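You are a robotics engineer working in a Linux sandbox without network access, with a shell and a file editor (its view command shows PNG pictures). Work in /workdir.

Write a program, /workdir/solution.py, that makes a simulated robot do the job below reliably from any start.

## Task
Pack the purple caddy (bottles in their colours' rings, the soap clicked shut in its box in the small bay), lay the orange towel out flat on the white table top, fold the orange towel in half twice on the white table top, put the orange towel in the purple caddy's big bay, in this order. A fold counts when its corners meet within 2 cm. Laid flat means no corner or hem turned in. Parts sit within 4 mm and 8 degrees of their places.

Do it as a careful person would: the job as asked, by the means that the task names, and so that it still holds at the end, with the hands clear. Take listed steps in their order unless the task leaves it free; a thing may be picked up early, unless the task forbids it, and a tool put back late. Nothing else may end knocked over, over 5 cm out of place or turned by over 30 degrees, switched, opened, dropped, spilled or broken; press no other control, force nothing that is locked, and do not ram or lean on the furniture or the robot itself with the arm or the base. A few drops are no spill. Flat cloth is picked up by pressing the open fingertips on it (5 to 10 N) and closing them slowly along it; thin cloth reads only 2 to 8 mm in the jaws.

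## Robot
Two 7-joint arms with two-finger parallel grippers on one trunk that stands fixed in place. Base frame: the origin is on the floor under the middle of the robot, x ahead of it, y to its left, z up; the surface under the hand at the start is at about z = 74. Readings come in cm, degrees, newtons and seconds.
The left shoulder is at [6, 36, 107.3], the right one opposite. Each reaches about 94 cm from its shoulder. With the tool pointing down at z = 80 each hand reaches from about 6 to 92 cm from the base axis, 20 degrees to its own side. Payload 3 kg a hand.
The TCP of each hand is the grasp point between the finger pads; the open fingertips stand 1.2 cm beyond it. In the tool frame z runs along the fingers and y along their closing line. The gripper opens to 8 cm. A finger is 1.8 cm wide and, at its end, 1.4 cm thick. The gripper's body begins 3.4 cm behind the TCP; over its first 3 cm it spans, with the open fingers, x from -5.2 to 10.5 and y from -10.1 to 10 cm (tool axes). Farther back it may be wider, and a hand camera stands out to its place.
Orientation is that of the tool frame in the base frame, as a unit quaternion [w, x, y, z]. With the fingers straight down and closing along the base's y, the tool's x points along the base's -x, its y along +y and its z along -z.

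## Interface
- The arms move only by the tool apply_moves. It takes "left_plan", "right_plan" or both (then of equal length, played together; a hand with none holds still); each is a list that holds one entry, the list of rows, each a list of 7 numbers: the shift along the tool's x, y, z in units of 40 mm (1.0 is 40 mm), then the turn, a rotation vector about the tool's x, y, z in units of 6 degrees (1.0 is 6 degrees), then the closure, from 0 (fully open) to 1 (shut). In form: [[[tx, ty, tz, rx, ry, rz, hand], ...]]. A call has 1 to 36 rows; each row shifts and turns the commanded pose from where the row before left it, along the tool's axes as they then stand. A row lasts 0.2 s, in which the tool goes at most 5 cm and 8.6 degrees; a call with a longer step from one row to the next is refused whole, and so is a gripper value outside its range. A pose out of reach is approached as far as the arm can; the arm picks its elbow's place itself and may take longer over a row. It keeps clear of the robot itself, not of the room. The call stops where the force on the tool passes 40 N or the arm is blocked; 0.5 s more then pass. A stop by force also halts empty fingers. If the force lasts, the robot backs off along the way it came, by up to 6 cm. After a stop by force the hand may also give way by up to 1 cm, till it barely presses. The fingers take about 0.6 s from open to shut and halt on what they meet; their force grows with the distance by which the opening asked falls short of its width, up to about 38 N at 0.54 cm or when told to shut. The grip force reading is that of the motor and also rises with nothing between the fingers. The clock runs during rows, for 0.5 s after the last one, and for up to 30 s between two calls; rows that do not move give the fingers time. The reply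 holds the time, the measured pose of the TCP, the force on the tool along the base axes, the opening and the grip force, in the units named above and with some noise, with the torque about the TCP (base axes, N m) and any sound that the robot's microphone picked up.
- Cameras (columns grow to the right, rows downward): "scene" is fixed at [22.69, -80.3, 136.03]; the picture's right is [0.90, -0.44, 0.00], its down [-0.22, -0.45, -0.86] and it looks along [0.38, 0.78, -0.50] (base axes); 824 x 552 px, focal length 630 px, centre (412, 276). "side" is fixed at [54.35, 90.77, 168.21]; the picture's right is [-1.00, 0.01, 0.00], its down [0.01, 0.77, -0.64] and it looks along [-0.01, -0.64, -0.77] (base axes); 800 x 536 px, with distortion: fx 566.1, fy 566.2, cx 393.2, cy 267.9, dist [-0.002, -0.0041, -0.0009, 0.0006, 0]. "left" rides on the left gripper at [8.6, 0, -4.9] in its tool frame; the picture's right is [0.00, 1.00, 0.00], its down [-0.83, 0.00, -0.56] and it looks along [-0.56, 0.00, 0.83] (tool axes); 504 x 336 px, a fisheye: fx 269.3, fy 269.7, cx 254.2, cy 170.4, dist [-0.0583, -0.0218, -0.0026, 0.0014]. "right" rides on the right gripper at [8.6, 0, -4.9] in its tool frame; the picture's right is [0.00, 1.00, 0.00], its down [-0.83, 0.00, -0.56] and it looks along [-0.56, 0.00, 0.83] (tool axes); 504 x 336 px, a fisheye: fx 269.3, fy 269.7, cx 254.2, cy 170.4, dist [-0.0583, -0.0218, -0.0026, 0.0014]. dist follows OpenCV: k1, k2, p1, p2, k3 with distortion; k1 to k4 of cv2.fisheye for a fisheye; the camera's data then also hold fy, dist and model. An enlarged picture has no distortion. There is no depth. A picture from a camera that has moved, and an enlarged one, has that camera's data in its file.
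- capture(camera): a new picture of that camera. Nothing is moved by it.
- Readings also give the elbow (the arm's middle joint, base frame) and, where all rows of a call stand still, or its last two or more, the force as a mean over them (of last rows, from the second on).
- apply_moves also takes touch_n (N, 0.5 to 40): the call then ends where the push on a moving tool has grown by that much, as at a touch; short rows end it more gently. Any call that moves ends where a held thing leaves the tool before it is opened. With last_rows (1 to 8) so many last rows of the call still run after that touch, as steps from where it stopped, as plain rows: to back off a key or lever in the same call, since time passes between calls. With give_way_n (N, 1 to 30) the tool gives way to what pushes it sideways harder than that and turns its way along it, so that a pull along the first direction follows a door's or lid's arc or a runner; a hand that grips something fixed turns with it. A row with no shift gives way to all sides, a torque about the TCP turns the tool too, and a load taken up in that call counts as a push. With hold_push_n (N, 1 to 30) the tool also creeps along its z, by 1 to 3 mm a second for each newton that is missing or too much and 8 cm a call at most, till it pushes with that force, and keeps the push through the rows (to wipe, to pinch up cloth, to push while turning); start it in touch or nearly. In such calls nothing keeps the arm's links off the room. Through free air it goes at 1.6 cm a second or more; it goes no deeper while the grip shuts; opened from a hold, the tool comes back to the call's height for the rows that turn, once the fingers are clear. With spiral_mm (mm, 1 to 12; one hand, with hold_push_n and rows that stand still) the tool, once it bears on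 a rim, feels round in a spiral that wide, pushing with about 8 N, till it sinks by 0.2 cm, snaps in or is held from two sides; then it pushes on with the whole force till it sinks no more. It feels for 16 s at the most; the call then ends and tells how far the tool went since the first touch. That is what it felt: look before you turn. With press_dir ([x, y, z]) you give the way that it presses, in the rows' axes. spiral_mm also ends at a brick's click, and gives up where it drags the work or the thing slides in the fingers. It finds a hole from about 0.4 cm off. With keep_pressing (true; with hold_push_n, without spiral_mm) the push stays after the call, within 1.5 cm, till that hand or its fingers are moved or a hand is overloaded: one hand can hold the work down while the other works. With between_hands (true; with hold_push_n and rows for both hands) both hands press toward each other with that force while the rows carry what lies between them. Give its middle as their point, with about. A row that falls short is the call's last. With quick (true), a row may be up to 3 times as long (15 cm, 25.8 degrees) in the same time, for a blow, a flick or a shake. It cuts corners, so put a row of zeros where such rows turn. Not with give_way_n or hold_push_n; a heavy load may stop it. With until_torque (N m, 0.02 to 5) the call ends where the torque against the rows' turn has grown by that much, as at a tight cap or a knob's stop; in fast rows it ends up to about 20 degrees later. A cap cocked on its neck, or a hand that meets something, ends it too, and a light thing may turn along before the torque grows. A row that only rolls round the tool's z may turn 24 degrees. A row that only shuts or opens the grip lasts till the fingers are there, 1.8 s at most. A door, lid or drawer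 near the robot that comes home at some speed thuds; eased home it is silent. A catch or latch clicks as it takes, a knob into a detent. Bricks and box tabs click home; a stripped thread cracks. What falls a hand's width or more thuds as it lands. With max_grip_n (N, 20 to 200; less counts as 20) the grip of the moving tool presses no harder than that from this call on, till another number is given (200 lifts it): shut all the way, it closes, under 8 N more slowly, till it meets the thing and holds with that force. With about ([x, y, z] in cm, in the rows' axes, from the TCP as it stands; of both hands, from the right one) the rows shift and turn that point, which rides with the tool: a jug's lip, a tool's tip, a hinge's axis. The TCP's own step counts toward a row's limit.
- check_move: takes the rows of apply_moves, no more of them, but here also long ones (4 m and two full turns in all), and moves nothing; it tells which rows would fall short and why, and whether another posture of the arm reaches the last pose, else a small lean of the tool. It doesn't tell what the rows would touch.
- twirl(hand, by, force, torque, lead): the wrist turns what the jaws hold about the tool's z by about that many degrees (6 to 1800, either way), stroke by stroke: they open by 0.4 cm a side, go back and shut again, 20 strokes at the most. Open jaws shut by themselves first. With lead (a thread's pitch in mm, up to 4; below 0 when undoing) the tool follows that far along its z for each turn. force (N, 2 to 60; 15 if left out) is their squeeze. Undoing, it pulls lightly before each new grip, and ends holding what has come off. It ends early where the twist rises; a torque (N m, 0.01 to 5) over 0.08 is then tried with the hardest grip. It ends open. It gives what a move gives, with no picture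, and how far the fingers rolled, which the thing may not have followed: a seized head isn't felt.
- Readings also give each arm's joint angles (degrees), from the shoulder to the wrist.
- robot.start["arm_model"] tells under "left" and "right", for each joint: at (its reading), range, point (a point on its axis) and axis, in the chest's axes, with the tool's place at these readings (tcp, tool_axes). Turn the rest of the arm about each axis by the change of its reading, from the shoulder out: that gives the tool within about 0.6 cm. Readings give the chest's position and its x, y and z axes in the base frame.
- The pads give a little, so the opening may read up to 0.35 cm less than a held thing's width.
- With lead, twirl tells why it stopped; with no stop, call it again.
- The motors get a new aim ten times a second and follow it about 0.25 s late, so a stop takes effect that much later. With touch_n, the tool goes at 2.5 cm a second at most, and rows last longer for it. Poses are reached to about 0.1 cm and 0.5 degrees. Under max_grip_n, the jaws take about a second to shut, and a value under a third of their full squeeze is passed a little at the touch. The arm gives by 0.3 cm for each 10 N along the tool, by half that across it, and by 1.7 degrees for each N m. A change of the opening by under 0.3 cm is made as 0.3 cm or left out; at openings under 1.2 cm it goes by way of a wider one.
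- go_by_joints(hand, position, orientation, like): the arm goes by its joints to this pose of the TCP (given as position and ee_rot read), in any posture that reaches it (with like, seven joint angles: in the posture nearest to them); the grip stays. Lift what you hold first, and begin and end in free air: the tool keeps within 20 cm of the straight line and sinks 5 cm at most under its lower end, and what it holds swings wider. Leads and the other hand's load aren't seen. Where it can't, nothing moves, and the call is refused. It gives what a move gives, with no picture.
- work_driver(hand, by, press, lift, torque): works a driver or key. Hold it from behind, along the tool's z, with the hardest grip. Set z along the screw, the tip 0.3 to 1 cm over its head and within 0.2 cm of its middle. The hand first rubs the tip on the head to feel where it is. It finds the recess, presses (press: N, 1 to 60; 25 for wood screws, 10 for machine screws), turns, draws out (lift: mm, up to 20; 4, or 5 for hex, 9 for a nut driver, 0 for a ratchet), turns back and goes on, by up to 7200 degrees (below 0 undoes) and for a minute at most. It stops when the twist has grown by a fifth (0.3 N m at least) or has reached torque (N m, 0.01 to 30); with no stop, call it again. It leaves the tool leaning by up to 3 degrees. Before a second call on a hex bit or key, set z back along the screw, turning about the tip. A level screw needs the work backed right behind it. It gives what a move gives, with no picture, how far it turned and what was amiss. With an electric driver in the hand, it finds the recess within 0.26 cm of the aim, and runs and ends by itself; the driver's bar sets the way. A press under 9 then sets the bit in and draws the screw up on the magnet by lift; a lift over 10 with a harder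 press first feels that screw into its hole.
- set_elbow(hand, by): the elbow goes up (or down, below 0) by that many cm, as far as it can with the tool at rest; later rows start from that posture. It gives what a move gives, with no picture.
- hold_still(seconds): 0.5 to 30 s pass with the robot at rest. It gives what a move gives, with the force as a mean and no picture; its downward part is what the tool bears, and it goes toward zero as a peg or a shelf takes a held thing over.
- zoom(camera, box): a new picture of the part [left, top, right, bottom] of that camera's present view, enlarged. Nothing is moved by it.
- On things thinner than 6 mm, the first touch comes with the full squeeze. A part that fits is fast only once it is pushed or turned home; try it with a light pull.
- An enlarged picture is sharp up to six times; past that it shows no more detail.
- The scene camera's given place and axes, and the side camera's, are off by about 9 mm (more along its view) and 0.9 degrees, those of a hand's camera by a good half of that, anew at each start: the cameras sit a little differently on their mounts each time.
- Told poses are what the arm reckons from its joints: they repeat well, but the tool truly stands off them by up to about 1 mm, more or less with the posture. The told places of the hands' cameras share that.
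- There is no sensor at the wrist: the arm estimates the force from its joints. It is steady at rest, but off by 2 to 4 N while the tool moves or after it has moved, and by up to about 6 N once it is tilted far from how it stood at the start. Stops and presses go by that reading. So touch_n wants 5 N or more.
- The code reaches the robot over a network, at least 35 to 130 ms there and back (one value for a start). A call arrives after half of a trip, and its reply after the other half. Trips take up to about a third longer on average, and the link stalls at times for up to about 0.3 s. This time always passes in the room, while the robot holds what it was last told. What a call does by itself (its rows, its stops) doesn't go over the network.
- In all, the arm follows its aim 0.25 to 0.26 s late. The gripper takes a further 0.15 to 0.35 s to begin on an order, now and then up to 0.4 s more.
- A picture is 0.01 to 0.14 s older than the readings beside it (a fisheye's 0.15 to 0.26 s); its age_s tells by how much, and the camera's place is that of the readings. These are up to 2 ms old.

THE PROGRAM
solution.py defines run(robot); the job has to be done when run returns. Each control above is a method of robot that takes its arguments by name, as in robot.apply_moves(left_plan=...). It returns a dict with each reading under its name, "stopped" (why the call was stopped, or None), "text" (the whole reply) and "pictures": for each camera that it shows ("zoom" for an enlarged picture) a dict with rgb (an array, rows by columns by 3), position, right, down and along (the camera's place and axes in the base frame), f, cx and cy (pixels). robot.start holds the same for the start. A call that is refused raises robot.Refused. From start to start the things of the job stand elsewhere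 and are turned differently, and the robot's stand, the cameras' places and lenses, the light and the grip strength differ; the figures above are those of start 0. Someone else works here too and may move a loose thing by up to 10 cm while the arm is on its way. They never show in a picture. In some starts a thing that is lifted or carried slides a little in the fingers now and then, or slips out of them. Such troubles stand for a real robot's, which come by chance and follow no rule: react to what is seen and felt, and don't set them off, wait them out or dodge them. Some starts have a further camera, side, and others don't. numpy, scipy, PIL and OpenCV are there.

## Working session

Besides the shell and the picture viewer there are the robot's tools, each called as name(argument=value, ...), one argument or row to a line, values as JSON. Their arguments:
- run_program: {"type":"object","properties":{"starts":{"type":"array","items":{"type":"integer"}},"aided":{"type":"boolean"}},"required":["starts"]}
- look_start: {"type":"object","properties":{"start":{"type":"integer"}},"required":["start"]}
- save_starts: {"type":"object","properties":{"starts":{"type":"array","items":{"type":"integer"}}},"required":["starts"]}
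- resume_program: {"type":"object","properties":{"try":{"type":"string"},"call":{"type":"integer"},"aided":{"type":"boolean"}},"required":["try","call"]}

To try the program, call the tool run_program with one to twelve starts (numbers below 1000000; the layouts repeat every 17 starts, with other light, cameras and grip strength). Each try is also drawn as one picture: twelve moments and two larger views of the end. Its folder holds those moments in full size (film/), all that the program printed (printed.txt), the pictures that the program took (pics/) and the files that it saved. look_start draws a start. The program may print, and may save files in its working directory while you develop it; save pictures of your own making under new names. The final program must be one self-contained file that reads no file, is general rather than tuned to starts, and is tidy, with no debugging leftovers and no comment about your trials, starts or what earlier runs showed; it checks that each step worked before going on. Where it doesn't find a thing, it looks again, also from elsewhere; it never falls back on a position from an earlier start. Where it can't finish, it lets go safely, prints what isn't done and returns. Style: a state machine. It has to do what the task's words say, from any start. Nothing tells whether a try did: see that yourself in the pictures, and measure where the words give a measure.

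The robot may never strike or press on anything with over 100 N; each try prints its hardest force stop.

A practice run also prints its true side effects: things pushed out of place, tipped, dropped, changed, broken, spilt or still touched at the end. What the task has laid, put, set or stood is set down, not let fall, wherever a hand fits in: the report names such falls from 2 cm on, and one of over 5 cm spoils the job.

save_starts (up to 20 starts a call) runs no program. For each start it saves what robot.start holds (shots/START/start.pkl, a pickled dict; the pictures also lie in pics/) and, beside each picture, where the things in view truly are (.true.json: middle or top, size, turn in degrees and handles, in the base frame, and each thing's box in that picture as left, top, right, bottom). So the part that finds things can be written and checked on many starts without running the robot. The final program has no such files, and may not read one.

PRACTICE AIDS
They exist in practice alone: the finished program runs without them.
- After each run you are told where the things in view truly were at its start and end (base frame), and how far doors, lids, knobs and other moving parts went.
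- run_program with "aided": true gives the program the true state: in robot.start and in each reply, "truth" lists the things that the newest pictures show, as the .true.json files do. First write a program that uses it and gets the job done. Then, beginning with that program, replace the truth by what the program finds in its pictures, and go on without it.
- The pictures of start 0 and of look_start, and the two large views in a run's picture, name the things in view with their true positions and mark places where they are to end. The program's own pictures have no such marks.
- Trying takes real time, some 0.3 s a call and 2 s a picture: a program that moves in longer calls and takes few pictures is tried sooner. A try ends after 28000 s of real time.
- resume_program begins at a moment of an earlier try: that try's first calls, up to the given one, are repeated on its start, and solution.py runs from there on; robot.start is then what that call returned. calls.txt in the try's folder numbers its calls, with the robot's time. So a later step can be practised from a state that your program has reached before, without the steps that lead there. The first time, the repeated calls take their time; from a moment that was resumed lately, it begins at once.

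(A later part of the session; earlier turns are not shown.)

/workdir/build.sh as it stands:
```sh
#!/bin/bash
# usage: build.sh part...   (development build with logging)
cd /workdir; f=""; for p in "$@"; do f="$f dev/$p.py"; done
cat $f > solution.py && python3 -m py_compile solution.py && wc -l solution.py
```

```bash
cd /workdir; cat dev/world.py dev/hands.py dev/survey.py
```

```text
# --------------------------------------------------------------- the table

HANDY = np.array([48.0, 0.0, TABLE_Z])       # both hands reach this part of the table with ease


class World:
    """Where the table and the things on it were last seen."""

    def __init__(self):
        self.low, self.high = np.array([15.0, -90.0]), np.array([115.0, 90.0])
        self.caddy = None
        self.rings = {}               # colour: place in the caddy
        self.loose = {}               # name: thing that is not in its place yet
        self.packed = {}              # name: thing that is in the caddy
        self.towel = []               # clouds of points round the towel

    def goal(self, thing):
        """The thing as it is to stand in the end."""
        if thing.cap is not None:
            return thing.standing(self.caddy.place(self.rings[thing.colour]), 0.0)
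        if thing.name == BOX.name:
            return thing.standing(self.caddy.place(SMALL_BAY), self.caddy.yaw + 90.0)
        box = self.loose[BOX.name]
        return thing.standing(box.place(UP * (SOAP_SEAT if thing.name == SOAP.name else LID_SEAT)), box.yaw)

    def things(self, *but):
        every = list(self.loose.values()) + [self.goal(thing) for thing in self.packed.values()]
        return [thing for thing in every if thing.name not in but]

    def lookalikes(self, thing):
        """What else has this thing's colour."""
        rings = [Thing("ring", colour, RING, p=self.caddy.place(place)) for colour, place in self.rings.items()]
        return [other for other in self.things(thing.name) + rings if other.colour == thing.colour]

    def obstacles(self, *but):
        clouds = [self.caddy.place(part) for part in CADDY_PARTS]
        for thing in self.things(*but):
            clouds += [thing.points] if thing.cap is None else [thing.points, thing.place(thing.cap)]
        return Obstacles(clouds + self.towel, self.high[1])

    def grid(self, cell):
        """Places all over the table, and how far each is from its edge."""
        x, y = (np.arange(low + cell, high - cell, cell) for low, high in zip(self.low, self.high))
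        places = lattice(x, y).reshape(len(x), len(y), 2)
        return places, np.minimum(places - self.low, self.high - places).min(axis=2)

    def free_spots(self, thing, near):
        """Places on the table with room round them, those close to `near` first."""
        places, inside = self.grid(3.0)
        spots = places[inside > 7.0]
        gaps = self.obstacles(thing.name).beside(spots).min(axis=1).clip(max=10.0)
        cost = np.linalg.norm(spots - near[:2], axis=1) - 3.0 * gaps
        return [at(spots[k], TABLE_Z) for k in np.argsort(cost) if gaps[k] > thing.size[0] / 2 + 2.0]

    def low_way(self, hand, thing, start, end):
        """A way for a carried thing that keeps off the table's edge and goes round what it would have to pass over."""
        places, inside = self.grid(2.0)
        ground = self.obstacles().ground(places.reshape(-1, 2), thing.size[0] / 2 + 2.5).reshape(inside.shape)
        spokes = places - SHOULDER[hand][:2]
        radius, across = np.linalg.norm(spokes, axis=2), -SIDE[hand] * np.degrees(np.arctan2(spokes[..., 1], spokes[..., 0]))
        strain = np.maximum.reduce([radius - 74.0, 29.0 - radius, across - 64.0, 0.0 * radius])
        return cheapest_way(places, 0.8 * (ground - TABLE_Z) + 0.3 * (8.0 - inside).clip(0.0) + 3.0 * strain, start, end)

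    def transfer(self, thing, goal):
        """The next step toward the goal: all the way, or to a stop from where a hand can go on. None if there is none."""
        if not thing.upright:
            return self.righting(thing)
        into_box = thing.name in (SOAP.name, LID.name)
        round_thing, round_goal = self.obstacles(thing.name), self.obstacles(thing.name, BOX.name * into_box)
        direct = best_transfer(thing, goal, round_thing, round_goal, PITCHES[:5])
        if direct is not None and direct.score > 0.5:
            return direct
        options = [] if direct is None else [(direct.score + 1.0, direct)]
        for spot in self.free_spots(thing, HANDY)[:24:2]:
            for yaw in (0.0,) if thing.cap is not None else (0.0, 90.0, 45.0, 135.0):
                stop = thing.standing(spot, yaw)
                second = best_transfer(stop, goal, round_thing, round_goal, PITCHES[:3])
                first = second and best_transfer(thing, stop, round_thing, round_thing)
                if first and norm(spot - thing.p) + abs(wrap(yaw - thing.yaw, 180.0)) * (thing.cap is None) > 5.0:
                    options.append((min(first.score, second.score) + 0.1 * (first.score + second.score), first))
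            if options and max(score for score, _ in options) > 3.0:
                break
        return max(options, key=lambda option: option[0])[1] if options else None

    def can_take(self, thing):
        obstacles = self.obstacles(thing.name)
        return any(best_hold(hand, thing, pitch, open_for(thing), obstacles)[0] > 0.0
                   for hand in HANDS for pitch in (0.0, -20.0, 20.0))

    def righting(self, thing):
        """The step that stands a fallen thing up, or that first lays a bottle where there is room for that."""
        obstacles = self.obstacles(thing.name)
        spots = self.free_spots(thing, (thing.centre + 2.0 * HANDY) / 3.0)[:120:4]
        stops = [(thing.standing(spot, thing.yaw), RIGHTING_PITCHES) for spot in spots]
        if thing.cap is not None:
            stops += [(thing.lying(spot + UP * thing.size[0] / 2, yaw), (-90.0, 90.0))
                      for spot in spots[:6] for yaw in (180.0, 90.0, -90.0)]
        ways = (best_transfer(thing, stop, obstacles, obstacles, pitches) for stop, pitches in stops)
        return next((way for way in ways if way is not None and way.score > 0.5), None)

    def follow(self, view, name, reach, load=None):
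        """Looks for a loose thing within reach of its last place and notes the new one; None if it is not seen."""
        thing = self.loose[name]
        hiders = self.lookalikes(thing) + ([load] if load else [])
        for span in sorted({2.0, reach}):
            for outline in outlines(view, thing, span, hiders)[:2]:
                found, misfit = fitted(thing, [outline])
                if norm(found.p - thing.p) > 1.0 or misfit > 0.08:
                    found, misfit = min((found, misfit), fitted_any_way_round(found, [outline]), key=lambda fit: fit[1])
                log('   follow', name, 'whole', outline.whole, 'misfit', misfit, 'moved', found.p - thing.p)  # DBG
                if misfit < 0.17 and outline.whole > (0.3 if norm(found.p - thing.p) < 1.0 else 0.9):
                    self.loose[name] = found
                    return found
        return None


# --------------------------------------------------------------- the hands

GATE = {h: Pose(np.array([30.0, 48.0 * SIDE[h], 110.0]), 10.0 * SIDE[h]) for h in HANDS}
PARK = {h: Pose(np.array([18.0, 70.0 * SIDE[h], 110.0]), 30.0 * SIDE[h]) for h in HANDS}
FREE_Z = 93.0                 # an empty hand passes over everything at this height


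class Hands:
    """Moves over the table, and taking and setting down rigid things."""

    def __init__(self, rig, world):
        self.rig, self.world = rig, world
        self.loads = {}               # hand: the thing that it holds

    def over_table(self, pose):
        """The nearest pose in which the hand can turn without passing the table's left edge."""
        return replace(pose, p=np.minimum(pose.p, [np.inf, self.world.high[1] - 9.0, np.inf]))

    def route(self, hand, goal):
        """Up, round and down to the goal."""
        start = self.rig.aim[hand]
        across = arc(hand, self.over_table(start), self.over_table(goal), 8)
        return [pose.at_height(max(pose.p[2], FREE_Z)) for pose in [start] + across + [goal]] + [goal]

    def travel(self, hand, goal):
        rig = self.rig
        if self.parked(hand):
            rig.go({hand: GATE[hand]})
        if abs(rig.arms[hand].posture(rig.aim[hand]) - rig.joints(hand)).max() > 60.0:
            rig.go({hand: self.route(hand, self.home(hand))})
            rig.untwist(hand)
        rig.go({hand: self.route(hand, goal)})

    def home(self, hand):
        """A pose high over the table's near side in which the arm is at ease."""
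        y = np.clip(self.rig.aim[hand].p[1], *sorted((SIDE[hand] * 5.0, SIDE[hand] * 45.0)))
        return Pose(np.array([45.0, min(y, self.world.high[1] - 18.0), 106.0]))

    def parked(self, hand):
        return norm(self.rig.aim[hand].p - PARK[hand].p) < 10.0

    def park(self, hand):
        if not self.parked(hand):
            self.travel(hand, GATE[hand])
            self.rig.go({hand: PARK[hand]})

    def take_turn(self, hand):
        self.park(OTHER[hand])

    def take(self, name, plan_for):
        """Grips the thing; returns the transfer that it was taken for."""
        rig, world = self.rig, self.world
        for _ in range(4):
            thing = world.loose[name]
            plan = plan_for(thing)
            hand = plan.hand
            log('take', name, hand, 'score', plan.score, plan.take.p, plan.take.yaw, plan.take.lean, '->', plan.put.p, plan.put.yaw, plan.put.lean)  # DBG
            self.take_turn(hand)
            rig.opening[hand] = FULL_OPENING
            self.travel(hand, plan.take.at_height(max(thing.hull[:, 2].max() + 6.5, 86.0)))
            found = world.follow(rig.look(hand), name, 12.0)
            report(rig, found, 'before the grip')  # DBG
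            if found is None:
                raise Setback(f"the {name} is not where it was")
            if norm(found.centre - thing.centre) < 1.0 and (thing.cap is not None or abs(wrap(found.yaw - thing.yaw, 180.0)) < 10.0):
                break
        else:
            raise Setback(f"the {name} does not stay in its place")
        load = Load.of(thing, plan.take)
        pose = load.pose_for(found, plan.take)
        rig.opening[hand] = open_for(thing)
        rig.go({hand: pose.at_height(found.hull[:, 2].max() + TIP + 1.0)})
        if rig.move({hand: pose}, 0.5, touch_n=8.0):
            raise Setback(f"the fingers met something on their way round the {name}")
        rig.settle(hand, pose)
        rig.grip({hand: 0.0})
        st(rig, 'gripped', [hand])  # DBG
        self.check_grip(hand, thing.size[1], name)
        self.loads[hand] = load
        del world.loose[name]
        return plan

    def check_grip(self, hand, width, name):
        if abs(self.rig.width(hand) - width) > 0.4:
            raise Setback(f"the jaws read {self.rig.width(hand):.1f} cm, not {width:.1f}, round the {name}")

    def carry(self, hand, goal, margin=1.5, above=0.0):
        """Brings the load to hover over the goal. It is kept low, so that a fall does little harm."""
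        rig, load, width = self.rig, self.loads[hand], self.rig.width(hand)
        start, goal = rig.aim[hand], unwound(hand, goal)
        spin = goal.yaw - start.yaw
        ends = [self.over_table(pose) if abs(spin) > 15.0 else pose for pose in (start, goal)]
        way = self.world.low_way(hand, load.thing, ends[0].p[:2], ends[1].p[:2])
        shares = np.linspace(0.0, 1.0, max(len(way), 2 + int(abs(spin) / 7.0)))
        way = np.array([np.interp(shares, np.linspace(0.0, 1.0, len(way)), column) for column in way.T]).T
        poses = [start] + [replace(start.spun(s * spin), p=at(xy, start.p[2])) for s, xy in zip(shares, way)] + [goal]
        poses = [start] + [a.toward(b, s) for a, b in zip(poses, poses[1:])
                           for s in np.linspace(0.0, 1.0, 2 + int(norm(b.p[:2] - a.p[:2]) / 3.0 + norm(b.lean - a.lean) / 8.0))[1:]]
        obstacles, heights = self.world.obstacles(), []
        for pose in poses:
            cloud = np.vstack([hand_points(pose, width), load.at(pose).hull])
            heights.append(pose.p[2] + margin + (obstacles.ground(cloud, 1.5) - cloud[:, 2]).max())
        heights = ndimage.maximum_filter1d(heights, 3)
        heights[-1] += above
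        log('   carry', len(poses), 'heights', heights[::3] - start.p[2])  # DBG
        rig.go({hand: [pose.at_height(z) for pose, z in zip(poses, heights)]}, 3.0)
        self.check_grip(hand, width, load.thing.name)

    def lower(self, hand, pose, force=8.0, margin=1.5):
        """Carries the load over its place and feels it down; returns by how much it stayed too high."""
        rig, width = self.rig, self.rig.width(hand)
        self.carry(hand, pose, margin)
        rig.settle(hand, pose.at_height(rig.aim[hand].p[2]))
        rig.move({hand: rig.aim[hand].at_height(pose.p[2] - 0.4)}, 0.3, touch_n=force)
        st(rig, 'lowered', [hand])  # DBG
        self.check_grip(hand, width, self.loads[hand].thing.name)
        return rig.pose(hand).p[2] - pose.p[2]

    def release(self, hand):
        """Opens the fingers and draws them up; returns the thing where it was left."""
        rig = self.rig
        thing = self.loads.pop(hand).at(rig.pose(hand))
        rig.grip({hand: max(open_from(thing), rig.width(hand) + 0.5)})
        rig.go({hand: rig.aim[hand].at_height(max(thing.hull[:, 2].max() + 6.5, 86.0))}, 3.0)
        rig.opening[hand] = FULL_OPENING
        return thing

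    def let_go(self, hand):
        """Sets down what the hand may still hold, on a free spot, and leaves the hand open and clear."""
        rig, world = self.rig, self.world
        if hand in self.loads:
            thing = self.loads[hand].at(rig.aim[hand])
            if rig.width(hand) > 1.5:
                spot = world.free_spots(thing, thing.centre)[0]
                pose = rig.aim[hand].moved(at(spot - thing.centre, TABLE_Z - thing.hull[:, 2].min()))
                self.lower(hand, pose, 6.0, 2.0 if rig.width(hand) > thing.size[1] - 0.5 else 4.5)
            world.loose[thing.name] = self.release(hand)
        elif rig.aim[hand].p[2] < FREE_Z:
            rig.grip({hand: min(FULL_OPENING, rig.width(hand) + 1.0)})
            rig.go({hand: rig.aim[hand].at_height(FREE_Z)}, 3.0)
        rig.opening[hand] = FULL_OPENING

    def drag(self, thing):
        """Draws a thing that is hemmed in toward free room, with the fingertips pressed on its top."""
        rig, world = self.rig, self.world
        obstacles, top = world.obstacles(thing.name), at(thing.centre, thing.hull[:, 2].max() + TIP)
        pull = 5.0 * unit(at(world.free_spots(thing, (thing.centre + HANDY) / 2)[0] - thing.centre, 0.0))
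        hand, pose = max(((hand, Pose(top, yaw)) for hand in HANDS for yaw in np.arange(0.0, 360.0, 30.0)),
                         key=lambda option: min(reach_margin(*option), obstacles.clearance(hand_points(option[1], 1.0))))
        self.take_turn(hand)
        rig.opening[hand] = 1.0
        self.travel(hand, pose.raised(2.0))
        if rig.move({hand: pose.raised(-2.0)}, 0.3, touch_n=6.0):
            rig.move({hand: [rig.aim[hand].raised(-0.1), rig.aim[hand].moved(pull - 0.1 * UP)]}, 0.4, touch_n=15.0)


# ------------------------------------------------------------- looking round

class Survey:
    """Finds the table and what is on it with the cameras on the hands."""

    def __init__(self, rig, world, hands):
        self.rig, self.world, self.hands = rig, world, hands

    def overview(self, hand, x, y):
        self.hands.travel(hand, Pose(np.array([x, y, 112.0]), 0.0, np.array([-12.0, 0.0])))
        return self.rig.look(hand)

    def sweep(self, hand, y):
        return [self.overview(hand, x, y) for x in (43.0, 63.0)]

    def find_caddy(self, views):
        """Notes the caddy, the way round that it stands and which ring is where."""
        world, best = self.world, 0.3
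        for caddy, _ in candidates(views, [CADDY], world.low, world.high)[:2]:
            for flip in (0.0, 180.0):
                caddy = caddy.nudged(np.r_[np.zeros(5), flip])
                for places in (RING_PLACES, RING_PLACES[::-1]):
                    rings = {bottle.colour: place for bottle, place in zip(BOTTLES, places)}
                    shown = np.mean([max(ring_at(view, colour, caddy.place(place + UP * RING_HEIGHT), 2.0)[1]
                                         for view in views) for colour, place in rings.items()])
                    log('  caddy', caddy.p, caddy.yaw, 'rings', shown)  # DBG
                    if shown > best:
                        best, world.caddy, world.rings = shown, caddy, rings
        return world.caddy is not None

    def find_loose(self, views, makes):
        """Notes where these things stand; returns those that the views do not show."""
        world = self.world
        for make in makes:
            world.loose.pop(make.name, None)
        for colour in {make.colour for make in makes}:
            wanted = [make for make in makes if make.colour == colour]
            found = candidates(views, wanted, world.low, world.high, world.lookalikes(wanted[0]))[:len(wanted)]
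            if len(found) == len(wanted):
                found.sort(key=lambda entry: -unevenness(entry[1], entry[0]))
                log('  found', colour, [(thing.p, thing.yaw, unevenness(view, thing)) for thing, view in found])  # DBG
                for make, (thing, _) in zip(wanted, found):
                    world.loose[make.name] = make.standing(thing.p, thing.yaw)
        return [make for make in makes if make.name not in world.loose]

    def find_towel(self, views):
        """Notes the room that the towel takes up."""
        charts = [Chart(view, self.world.low, self.world.high, 0.4, UP * (TABLE_Z + 1.5)) for view in views]
        patches = [(chart, part) for chart in charts for part in chart.parts(chart.mask("orange"), 5.0, 60.0)[:1]]
        whole = [(chart, part) for chart, part in patches if not (chart.grown(part, 1.0) & ~chart.seen).any()]
        if patches:
            border = np.vstack([chart.border(part) for chart, part in (whole[:1] or patches)])
            core = (border + border.mean(axis=0)) / 2
            self.world.towel = [np.array([at(xy, TABLE_Z + z) for xy in ring]) for ring, z in ((border, 4.5), (core, 9.5))]

    def circle(self, hand, middle):
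        """Views of a place from three sides."""
        self.hands.take_turn(hand)
        spoke, views = middle[:2] - SHOULDER[hand][:2], []
        middle = SHOULDER[hand][:2] + unit(spoke) * np.clip(norm(spoke), 42.0, 66.0)
        for yaw, shift, z in ((75.0, -7.0, 96.0), (-85.0, 2.0, 102.0), (-170.0, -3.0, 95.0)):
            xy = np.minimum(middle + [0.0, shift], [np.inf, self.world.high[1] - 12.0])
            self.hands.travel(hand, Pose(at(xy, z), heading(spoke) + SIDE[hand] * yaw))
            views.append(self.rig.look(hand))
        return views

    def calibrate(self, hand, views, middle):
        """Views the place from several sides to learn how the camera sits on the hand; returns the things refitted."""
        world = self.world
        views += self.circle(hand, middle)
        things = [world.caddy] + list(world.loose.values())
        sightings = {thing: [outline for view in views for outline in outlines(view, thing, 3.0, world.lookalikes(thing))[:1]]
                     for thing in things}
        self.rig.mounts[hand], things, misfit = calibrated({thing: seen for thing, seen in sightings.items() if seen})
        for view in views:
            view.remount(self.rig.mounts[hand])
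        log('mount', hand, self.rig.mounts[hand], 'misfit', misfit, [len(s) for s in sightings.values()])  # DBG
        if misfit > 0.08:
            raise Setback(f"the views of the {hand} camera do not agree")
        return {thing.name: thing for thing in things}

    def first_look(self):
        rig, world = self.rig, self.world
        lanes = {"left": rig.aim["left"].p[1] - 8.0, "right": rig.aim["right"].p[1] - 15.0}
        views = {hand: self.sweep(hand, lanes[hand]) for hand in HANDS}
        for shift in (-20.0, -40.0, None):
            if self.find_caddy(views["right"] + views["left"]):
                break
            if shift is None:
                raise Setback("the caddy is not to be seen")
            views["right"] += self.sweep("right", max(lanes["right"] + shift, -65.0))
        world.low, world.high = table_round(views["left"] + views["right"], world.caddy)
        makes = BOTTLES + [SOAP, BOX, LID]
        if self.find_loose(views["left"] + views["right"], makes):
            self.search(makes)
        self.find_towel(views["right"] + views["left"])
        world.caddy = self.calibrate("right", views["right"], world.caddy.place([-10.0, 0.0, 0.0]))[CADDY.name]
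        middle = np.mean([thing.p for thing in world.loose.values()], axis=0)
        found = self.calibrate("left", views["left"], middle)
        world.loose.update({name: thing for name, thing in found.items() if name in world.loose})
        world.low, world.high = table_round(views["left"] + views["right"], world.caddy)
        log('table', world.low - world.caddy.p[:2], world.high - world.caddy.p[:2], world.rings)  # DBG

    def search(self, makes):
        """Looks over the table, lane by lane, till all these things are found."""
        world, views = self.world, []
        for hand, y in (("left", world.high[1] - 20.0), ("right", world.caddy.p[1] + 22.0),
                        ("left", world.high[1] - 32.0), ("right", world.caddy.p[1])):
            self.hands.take_turn(hand)
            views += self.sweep(hand, y)
            missing = self.find_loose(views, makes)
            if not missing:
                return
        raise Setback("not to be seen: " + ", ".join(make.name for make in missing))

    def both_lanes(self):
        """Views of the whole table."""
        views = []
        lanes = {"left": self.world.high[1] - 22.0, "right": self.world.caddy.p[1] + 14.0}
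        for hand in sorted(HANDS, key=self.hands.parked):
            self.hands.take_turn(hand)
            views += self.sweep(hand, lanes[hand])
        return views

    def refit(self, thing, views, reach):
        """The thing where these views agree that it stands, within reach of its last place; None if they don't."""
        hiders = self.world.lookalikes(thing)
        seen = [outline for view in views for outline in outlines(view, thing, reach, hiders)[:1]]
        found, misfit = fitted(thing, seen) if len(seen) > 1 else (None, np.inf)
        log('   refit', thing.name, len(seen), misfit, found and found.p - thing.p)  # DBG
        return found if misfit < 0.1 else None

    def stray(self, thing, views):
        """Looks for a thing that has left its place and may have fallen over."""
        world, hiders = self.world, self.world.lookalikes(thing)
        patches = []
        for view in views:
            chart = Chart(view, world.low, world.high, 0.3, UP * (TABLE_Z + 2.0))
            for other in hiders:
                chart.seen &= ~chart.inside(chart.cast(other.hull))
            patches += [(part.sum(), chart.xy[part].mean(axis=0)) for part in chart.parts(chart.mask(thing.colour), 3.0, 6.0)[:3]]
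        tried = []
        for _, centre in sorted(patches, key=lambda patch: -patch[0]):
            if len(tried) < 3 and all(norm(centre - other) > 6.0 for other in tried):
                tried.append(centre)
                hand = min(HANDS, key=lambda h: abs(norm(centre - SHOULDER[h][:2]) - 45.0))
                found = fitted_however_it_lies(thing, centre, self.circle(hand, centre), hiders)
                if found is not None:
                    return found
        raise Setback(f"the {thing.name} is not to be seen on the table")

    def review(self):
        """Looks the table over again and notes where everything has come to lie."""
        world, views = self.world, self.both_lanes()
        caddy = self.refit(world.caddy, views, 12.0)
        if caddy is None and self.find_caddy(views):
            caddy = self.refit(world.caddy, views, 3.0)
        world.caddy = caddy or world.caddy
        self.find_towel(views)
        found = {name: self.refit(thing, views, 2.5) for name, thing in world.loose.items()}
        world.loose.update({name: thing for name, thing in found.items() if thing is not None})
        for name in [name for name, thing in found.items() if thing is None]:
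            world.loose[name] = self.stray(world.loose[name], views)
```

```bash
cd /workdir; cat dev/packing.py dev/dbg.py dev/x_run.py lib.py; cat /tmp/t4.py
```

```text
# ------------------------------------------------------------------ packing

# The lid fits too closely to be set straight down. It goes on corner first and draws the box into line as it levels.
# Each stage: where that corner is, along, across and above its seat, and how much higher the next corners are.
LID_CORNER = np.array([4.1, 2.5, 0.0])
LID_STAGES = ((0.3, 0.3, 1.3, 1.0), (0.3, 0.3, 0.0, 1.0), (0.3, 0.3, 0.0, 1.0), (0.05, 0.05, 0.0, 0.95), (0.0, 0.0, 0.05, 0.6),
              (-0.4, 0.0, 0.05, 0.55), (-0.4, -0.4, 0.05, 0.55), (-0.6, -0.4, 0.05, 0.45), (-0.6, -0.7, 0.05, 0.4),
              (-0.8, -0.7, 0.05, 0.3), (-0.8, -0.95, 0.05, 0.2), (-0.9, -1.05, 0.1, 0.0))


class Packing:
    """The steps that fill the caddy."""

    def __init__(self, rig, world, hands):
        self.rig, self.world, self.hands = rig, world, hands
        self.lid_turn = 0.0           # which corner of the lid goes first

    def plan_for(self, thing):
        world = self.world
        plan = world.transfer(thing, world.goal(thing))
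        if plan is None:
            box_blocked = thing.name in (SOAP.name, LID.name) and world.can_take(thing)
            self.hands.drag(world.loose[BOX.name] if box_blocked else thing)
            raise Setback(f"there was no room to move the {thing.name}")
        return plan

    def fetch(self, name):
        """Gets a loose thing into a hand that can put it in its place, by way of stops on the table where needed.
        Returns that hand and its pose at the place."""
        world, hands = self.world, self.hands
        for _ in range(5):
            plan = hands.take(name, self.plan_for)
            if norm(plan.goal.p - world.goal(plan.goal).p) < 0.1:
                return plan.hand, plan.put
            hands.lower(plan.hand, plan.put, 6.0)
            world.loose[name] = hands.release(plan.hand)
        raise Setback(f"the {name} does not get nearer to its place")

    def sight_place(self, hand, pose, lead, find):
        """Hovers so that the load's place shows `lead` ahead of it and has `find` note that place; returns the pose there."""
        hands, load = self.hands, self.hands.loads[hand]
        for above in (0.0, 6.0):
            hands.carry(hand, pose.moved(at(-lead * unit(pose.R[:2, 0]), 0.0)), above=above)
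            before = self.world.goal(load.thing)
            if find(self.rig.look(hand), load.at(self.rig.pose(hand))):
                goal = self.world.goal(load.thing)
                pose = load.pose_for(goal, pose)
                if norm(goal.p - before.p) < 1.0:
                    return pose
        raise Setback(f"the place for the {load.thing.name} is not where it was")

    def find_ring(self, view, bottle):
        world = self.world
        top = world.goal(bottle).p + UP * RING_HEIGHT
        found, shown = ring_at(view, bottle.colour, top, 1.0)
        log('   ring', found - top, shown)  # DBG
        if shown > 0.4:
            world.caddy = world.caddy.nudged(np.r_[found - top, np.zeros(3)])
            report(self.rig, world.caddy, 'by ring')  # DBG
        return shown > 0.4

    def find_box(self, view, load=None):
        found = self.world.follow(view, BOX.name, 12.0, load)
        report(self.rig, found, 'as target')  # DBG
        return found is not None

    def insert(self, hand, pose, lift=0.0):
        """Lowers the load into its place and lets go of it there."""
        name = self.hands.loads[hand].thing.name
        high = self.hands.lower(hand, pose)
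        log('   stays high by', high)  # DBG
        if high > 1.4:
            raise Setback(f"the {name} does not go into its place")
        self.rig.go({hand: self.rig.aim[hand].raised(lift)})
        self.world.loose[name] = self.hands.release(hand)

    def off_place(self, thing, views):
        """How far the thing is from its goal in these views."""
        goal = self.world.goal(thing)
        if thing.cap is not None:
            goal = replace(goal, body=np.vstack([goal.body, RING]))
        seen = [outline for view in views for outline in outlines(view, goal, 2.0)[:1]]
        found, misfit = fitted(goal, seen) if seen else (goal, np.inf)
        log('   placed', thing.name, [len(o.normals) for o in seen], misfit, found.p - goal.p, wrap(found.yaw - goal.yaw))  # DBG
        report(self.rig, found, 'placed'); report(self.rig, goal, 'goal')  # DBG
        askew = thing.cap is None and abs(wrap(found.yaw - goal.yaw, 180.0)) > 7.0
        return np.inf if misfit > 0.2 or askew else norm(found.p - goal.p)

    def confirm(self, thing, view, tolerance):
        if self.off_place(thing, [view]) > tolerance:
            raise Setback(f"the {thing.name} is not in its place")

    def arrived(self, name, tolerance):
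        thing = self.world.loose[name]
        return thing.R[2, 2] > 0.99 and norm(thing.p - self.world.goal(thing).p) < tolerance

    def bottle(self, bottle):
        world = self.world
        if not self.arrived(bottle.name, 0.8):
            hand, pose = self.fetch(bottle.name)
            self.insert(hand, self.sight_place(hand, pose, 4.8, self.find_ring))
            self.confirm(bottle, self.rig.look(hand), 0.8)
        del world.loose[bottle.name]
        world.packed[bottle.name] = bottle

    def soap(self):
        if not self.arrived(SOAP.name, 0.7):
            hand, pose = self.fetch(SOAP.name)
            self.insert(hand, self.sight_place(hand, pose, 3.0, self.find_box), 0.15)
            view = self.rig.look(hand)
            self.find_box(view)
            self.confirm(SOAP, view, 0.7)
        del self.world.loose[SOAP.name]

    def lid(self):
        rig, world, hands = self.rig, self.world, self.hands
        hand, pose = self.fetch(LID.name)
        pose = self.sight_place(hand, pose, 3.0, self.find_box)
        hands.carry(hand, pose)
        self.lid_turn += 180.0
        seat, load = world.goal(LID).nudged(np.r_[np.zeros(5), self.lid_turn]), hands.loads[hand]
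        path = []
        for *shift, rise in LID_STAGES:
            R = seat.R @ turn(np.degrees([-rise / 2 / LID_CORNER[1], rise / 2 / LID_CORNER[0], 0.0]))
            path.append(load.pose_for(replace(seat, p=seat.place(LID_CORNER + shift) - R @ LID_CORNER, R=R), pose))
        rig.go({hand: path[0]})
        rig.settle(hand, path[0])
        stopped = rig.move({hand: path[1:]}, 0.17, touch_n=16.0) or not rig.move({hand: rig.aim[hand].raised(-0.9)}, 0.2, touch_n=6.0)
        high = rig.pose(hand).p[2] - pose.p[2]
        st(rig, f'hooked, high {high:.2f}', [hand])  # DBG
        hands.check_grip(hand, LID.size[1], LID.name)
        if stopped or abs(high) > 0.22:
            raise Setback("the lid does not go down on the box")
        lid = hands.release(hand)
        world.loose[BOX.name] = SHUT_BOX.standing(at(lid.p, TABLE_Z), lid.yaw)

    def click(self):
        """Presses on the lid till it is heard to snap."""
        rig, world, hands = self.rig, self.world, self.hands
        plan = self.plan_for(world.loose[BOX.name])
        hand = next((hand for hand in HANDS if not hands.parked(hand)), plan.hand)
        for force in (28.0, 36.0):
            box = world.loose[BOX.name]
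            top = replace(rig.aim[hand], p=at(box.p, TABLE_Z + box.size[2] + TIP), lean=np.zeros(2))
            rig.opening[hand], rig.sounds = 1.0, ""
            rig.go({hand: [top.raised(5.0), top.raised(1.2)]}, 2.0)
            rig.move({hand: top.raised(-1.6)}, 0.2, touch_n=force)
            st0 = rig.sounds; st(rig, 'pressed', [hand]); rig.sounds = st0  # DBG
            rig.go({hand: top.raised(6.0)})
            rig.opening[hand] = FULL_OPENING
            if "snap" in rig.sounds or "click" in rig.sounds:
                return
        raise Setback("the lid was not heard to click")

    def box(self):
        world = self.world
        if not self.arrived(BOX.name, 0.35):
            hand, pose = self.fetch(BOX.name)
            self.insert(hand, pose)
            self.confirm(SHUT_BOX, self.rig.look(hand), 0.8)
        del world.loose[BOX.name]
        world.packed[BOX.name] = SHUT_BOX

# ---- development helpers
import time as _time, pickle as _pickle
_T0 = _time.time()
def log(*a):
    print('[%4.0f]' % (_time.time() - _T0), *[_r(x) for x in a], flush=True, file=_LOG)
_LOG = open('log.txt', 'a') if __name__ != 'lib' else None
def _r(x):
    if isinstance(x, np.ndarray): return np.round(x, 2).tolist()
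    if isinstance(x, (list, tuple)): return [_r(y) for y in x]
    return round(float(x), 2) if isinstance(x, (float, np.floating)) else x
def truth(rig, cam='scene'):
    r = rig.robot.capture(camera=cam)
    return {t['name']: t for t in r.get('truth', [])}
def st(rig, tag, hands=HANDS):
    log(tag, rig.state['time_s'], *[f"{h[0]} {rig.state[h+'_position']} F{rig.state[h+'_force']} w{rig.width(h)} J{np.round(rig.state[h+'_joint angles']).astype(int).tolist()}" for h in hands], rig.sounds, rig.state.get('stopped') and rig.state['stopped'][:90]); rig.sounds = ''
_NAMES = {'red bottle': 'rinse bottle', 'green bottle': 'shampoo bottle', 'soap': 'soap bar', 'soap box': 'soap box', 'lid': 'soap box lid', 'caddy': 'bath caddy'}
def true_of(rig, name):
    return {t['name']: t for t in rig.state.get('truth') or []}.get(_NAMES.get(name, name))
def report(rig, thing, tag):
    t = thing and true_of(rig, thing.name)
    if not t: return
    c = thing.place(UP * t['size'][2] / 2)
    log('   error', thing.name, tag, c - t['centre'], 'yaw', 0. if thing.cap is not None else wrap(thing.yaw - t['yaw'] - 90 * (thing.name == 'caddy'), 180.), 'true tilt', t.get('tilt'), 'at', t['centre'])

def run(robot):
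    rig, world = Rig(robot), World()
    hands = Hands(rig, world); survey = Survey(rig, world, hands); packing = Packing(rig, world, hands)
    survey.first_look()
    rig.state['truth'] = robot.start.get('truth')
    for t in [world.caddy] + list(world.loose.values()): report(rig, t, 'survey')
    steps = [lambda: packing.bottle(BOTTLES[0]), lambda: packing.bottle(BOTTLES[1]), packing.soap, packing.lid, packing.click, packing.box]
    fails, recover = 0, False
    while steps and fails < 7:
        try:
            if recover:
                for h in HANDS: hands.let_go(h)
                survey.review(); recover = False
                T = truth(rig)
                for t in [world.caddy] + list(world.loose.values()): report(rig, t, 'review')
            steps[0](); steps.pop(0)
        except Setback as e:
            fails += 1; recover = True
            st(rig, 'SETBACK ' + str(e), [h for h in HANDS if not hands.parked(h)])
            log('    truth', {k[:9]: (v.get('centre'), v.get('tilt')) for k, v in truth(rig).items() if 'tilt' in v})
    if not steps:
        for h in HANDS: hands.park(h)
        log('ALL DONE')
    print('done' if not steps else 'FAILED', fails)
import json, glob, pickle, numpy as np
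from PIL import Image
def load(*parts):
    g = {'__name__': 'lib'}
    exec(compile(''.join(open(f'/workdir/dev/{p}.py').read() for p in parts), 'all', 'exec'), g)
    return g
def pic(path):
    p = json.load(open(path[:-4] + '.json')); p['rgb'] = np.array(Image.open(path).convert('RGB')); return p
def things(i):
    T = {}
    for f in glob.glob(f'/workdir/shots/{i}/pics/*.true.json'):
        for t in json.load(open(f))['things']: T[t['name']] = t
    return T
import sys,time; sys.path.insert(0,'/workdir')
from lib import *
g=load('core','view','things','plan','world','dbg'); globals().update(g)
N={'rinse bottle':BOTTLES[0],'shampoo bottle':BOTTLES[1],'soap bar':SOAP,'soap box':BOX,'soap box lid':LID}
np.set_printoptions(precision=0,suppress=True,linewidth=200)
for i in range(17):
    T=things(i); w=World(); C=np.array(T['bath caddy']['centre'][:2])
    w.caddy=CADDY.standing(at(C,74),0); w.low=C+[-24.5,-13.5]; w.high=C+[45,78.5]; w.rings={'green':RING_PLACES[0],'red':RING_PLACES[1]}
    w.loose={N[n].name:N[n].standing(at(T[n]['centre'],74),T[n]['yaw']) for n in N}
    w.towel=[np.array([at(np.array(T['orange towel']['centre'][:2])+np.array(d)*k,z) for d in ([-9,-11],[9,-13],[9,11],[-9,13])]) for k,z in ((1,78.5),(.5,83.5))]
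    out=[]; t0=time.time()
    for name in ('red bottle','green bottle','soap','lid','soap box'):
        s=name[:3]+name[-1]+':'
        for k in range(4):
            th=w.loose[name]; goal=w.goal(th)
            try: p=w.transfer(th,goal)
            except Setback as e: s+=' FAIL'; break
            s+=' %s%d(%.1f)'%(p.hand[0],p.pitch,p.score)
            if p.goal is goal: break
            s+=str(p.goal.p[:2]); w.loose[name]=p.goal
        w.loose.pop(name)
        if 'bottle' in name: w.packed[name]=th
        if name=='lid': b=w.loose['soap box']; w.loose['soap box']=SHUT_BOX.standing(b.p,b.yaw)
        out.append(s)
    print(i,*out,'t%.1f'%(time.time()-t0),sep='  ')
```

```bash
cd /workdir; sed -i "s/p.hand\[0\],p.pitch,p.score/p.hand[0],norm(p.take.lean),p.score/; s/            except Setback as e: s+=' FAIL'; break/            except Setback as e: s+=' FAIL'; break\n            if p is None: s+=' NONE'; break/" /tmp/t4.py; time python3 /tmp/t4.py; nproc; ./build.sh core view things plan world hands survey packing dbg x_run
```

```text
0  rede: l0(4.9)  gree: l9(4.6)  soap: l0(5.3)  lidd: l0(5.3)  soax: l0(5.3)  t0.7
1  rede: r10(4.4)  gree: r10(4.8)  soap: l0(5.3)  lidd: l0(5.3)  soax: l9(3.4)  t0.6
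2  rede: r20(2.8)  gree: r9(4.2)  soap: l0(5.3)  lidd: l0(5.3)  soax: l10(2.6)  t0.5
3  rede: r0(5.4)  gree: r19(4.0)  soap: l0(5.4)  lidd: l40(-0.8)[58.  2.] l0(5.4)  soax: l0(5.4)[58.  2.] r0(5.1)  t1.5
4  rede: r0(5.4)  gree: r9(4.6)  soap: l0(5.3)  lidd: l0(5.3)  soax: l10(3.4)  t0.5
5  rede: r9(4.4)  gree: r10(4.8)  soap: l0(5.4)  lidd: l0(5.3)  soax: l9(3.4)  t0.5
6  rede: l29(2.9)[80. -4.] r19(4.2)  gree: l19(3.6)  soap: l10(4.8)  lidd: l0(5.3)  soax: l0(5.0)  t1.2
7  rede: l20(4.2)  gree: l9(4.8)  soap: l0(5.4)  lidd: l0(5.3)  soax: l0(5.3)  t0.3
8  rede: l0(5.4)[48. 18.] r0(5.4)  gree: r10(4.8)  soap: l0(5.3)  lidd: l0(5.3)  soax: l9(3.5)  t1.2
9  rede: l9(4.3)  gree: l9(4.8)  soap: l0(5.4)  lidd: l0(5.3)  soax: l0(5.3)  t0.5
10  rede: r0(5.2)  gree: r19(2.7)  soap: r0(5.4)  lidd: l0(5.3)  soax: r0(2.2)  t0.9
11  rede: r10(4.8)  gree: r10(4.2)  soap: l0(4.9)  lidd: l0(4.9)  soax: r0(3.5)  t1.5
12  rede: r0(5.4)  gree: r19(4.0)  soap: l0(5.4)  lidd: l0(3.0)  soax: l10(3.5)  t1.1
13  rede: r0(5.4)  gree: r10(4.6)  soap: l0(5.3)  lidd: l0(5.3)  soax: l9(3.4)  t1.3
14  rede: r10(4.6)  gree: l19(3.8)  soap: l0(5.3)  lidd: l0(5.3)  soax: l0(3.6)  t1.2
15  rede: r20(4.0)  gree: r19(0.6)  soap: l0(5.4)  lidd: l0(5.4)  soax: r10(0.7)  t1.1
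16  rede: l0(5.5)[68. -0.] r9(4.8)  gree: r19(2.7)  soap: l0(5.3)  lidd: l0(5.3)  soax: r0(3.9)  t1.5
2
1474 solution.py
real	0m17.131s
user	0m16.866s
sys	0m0.188s
```

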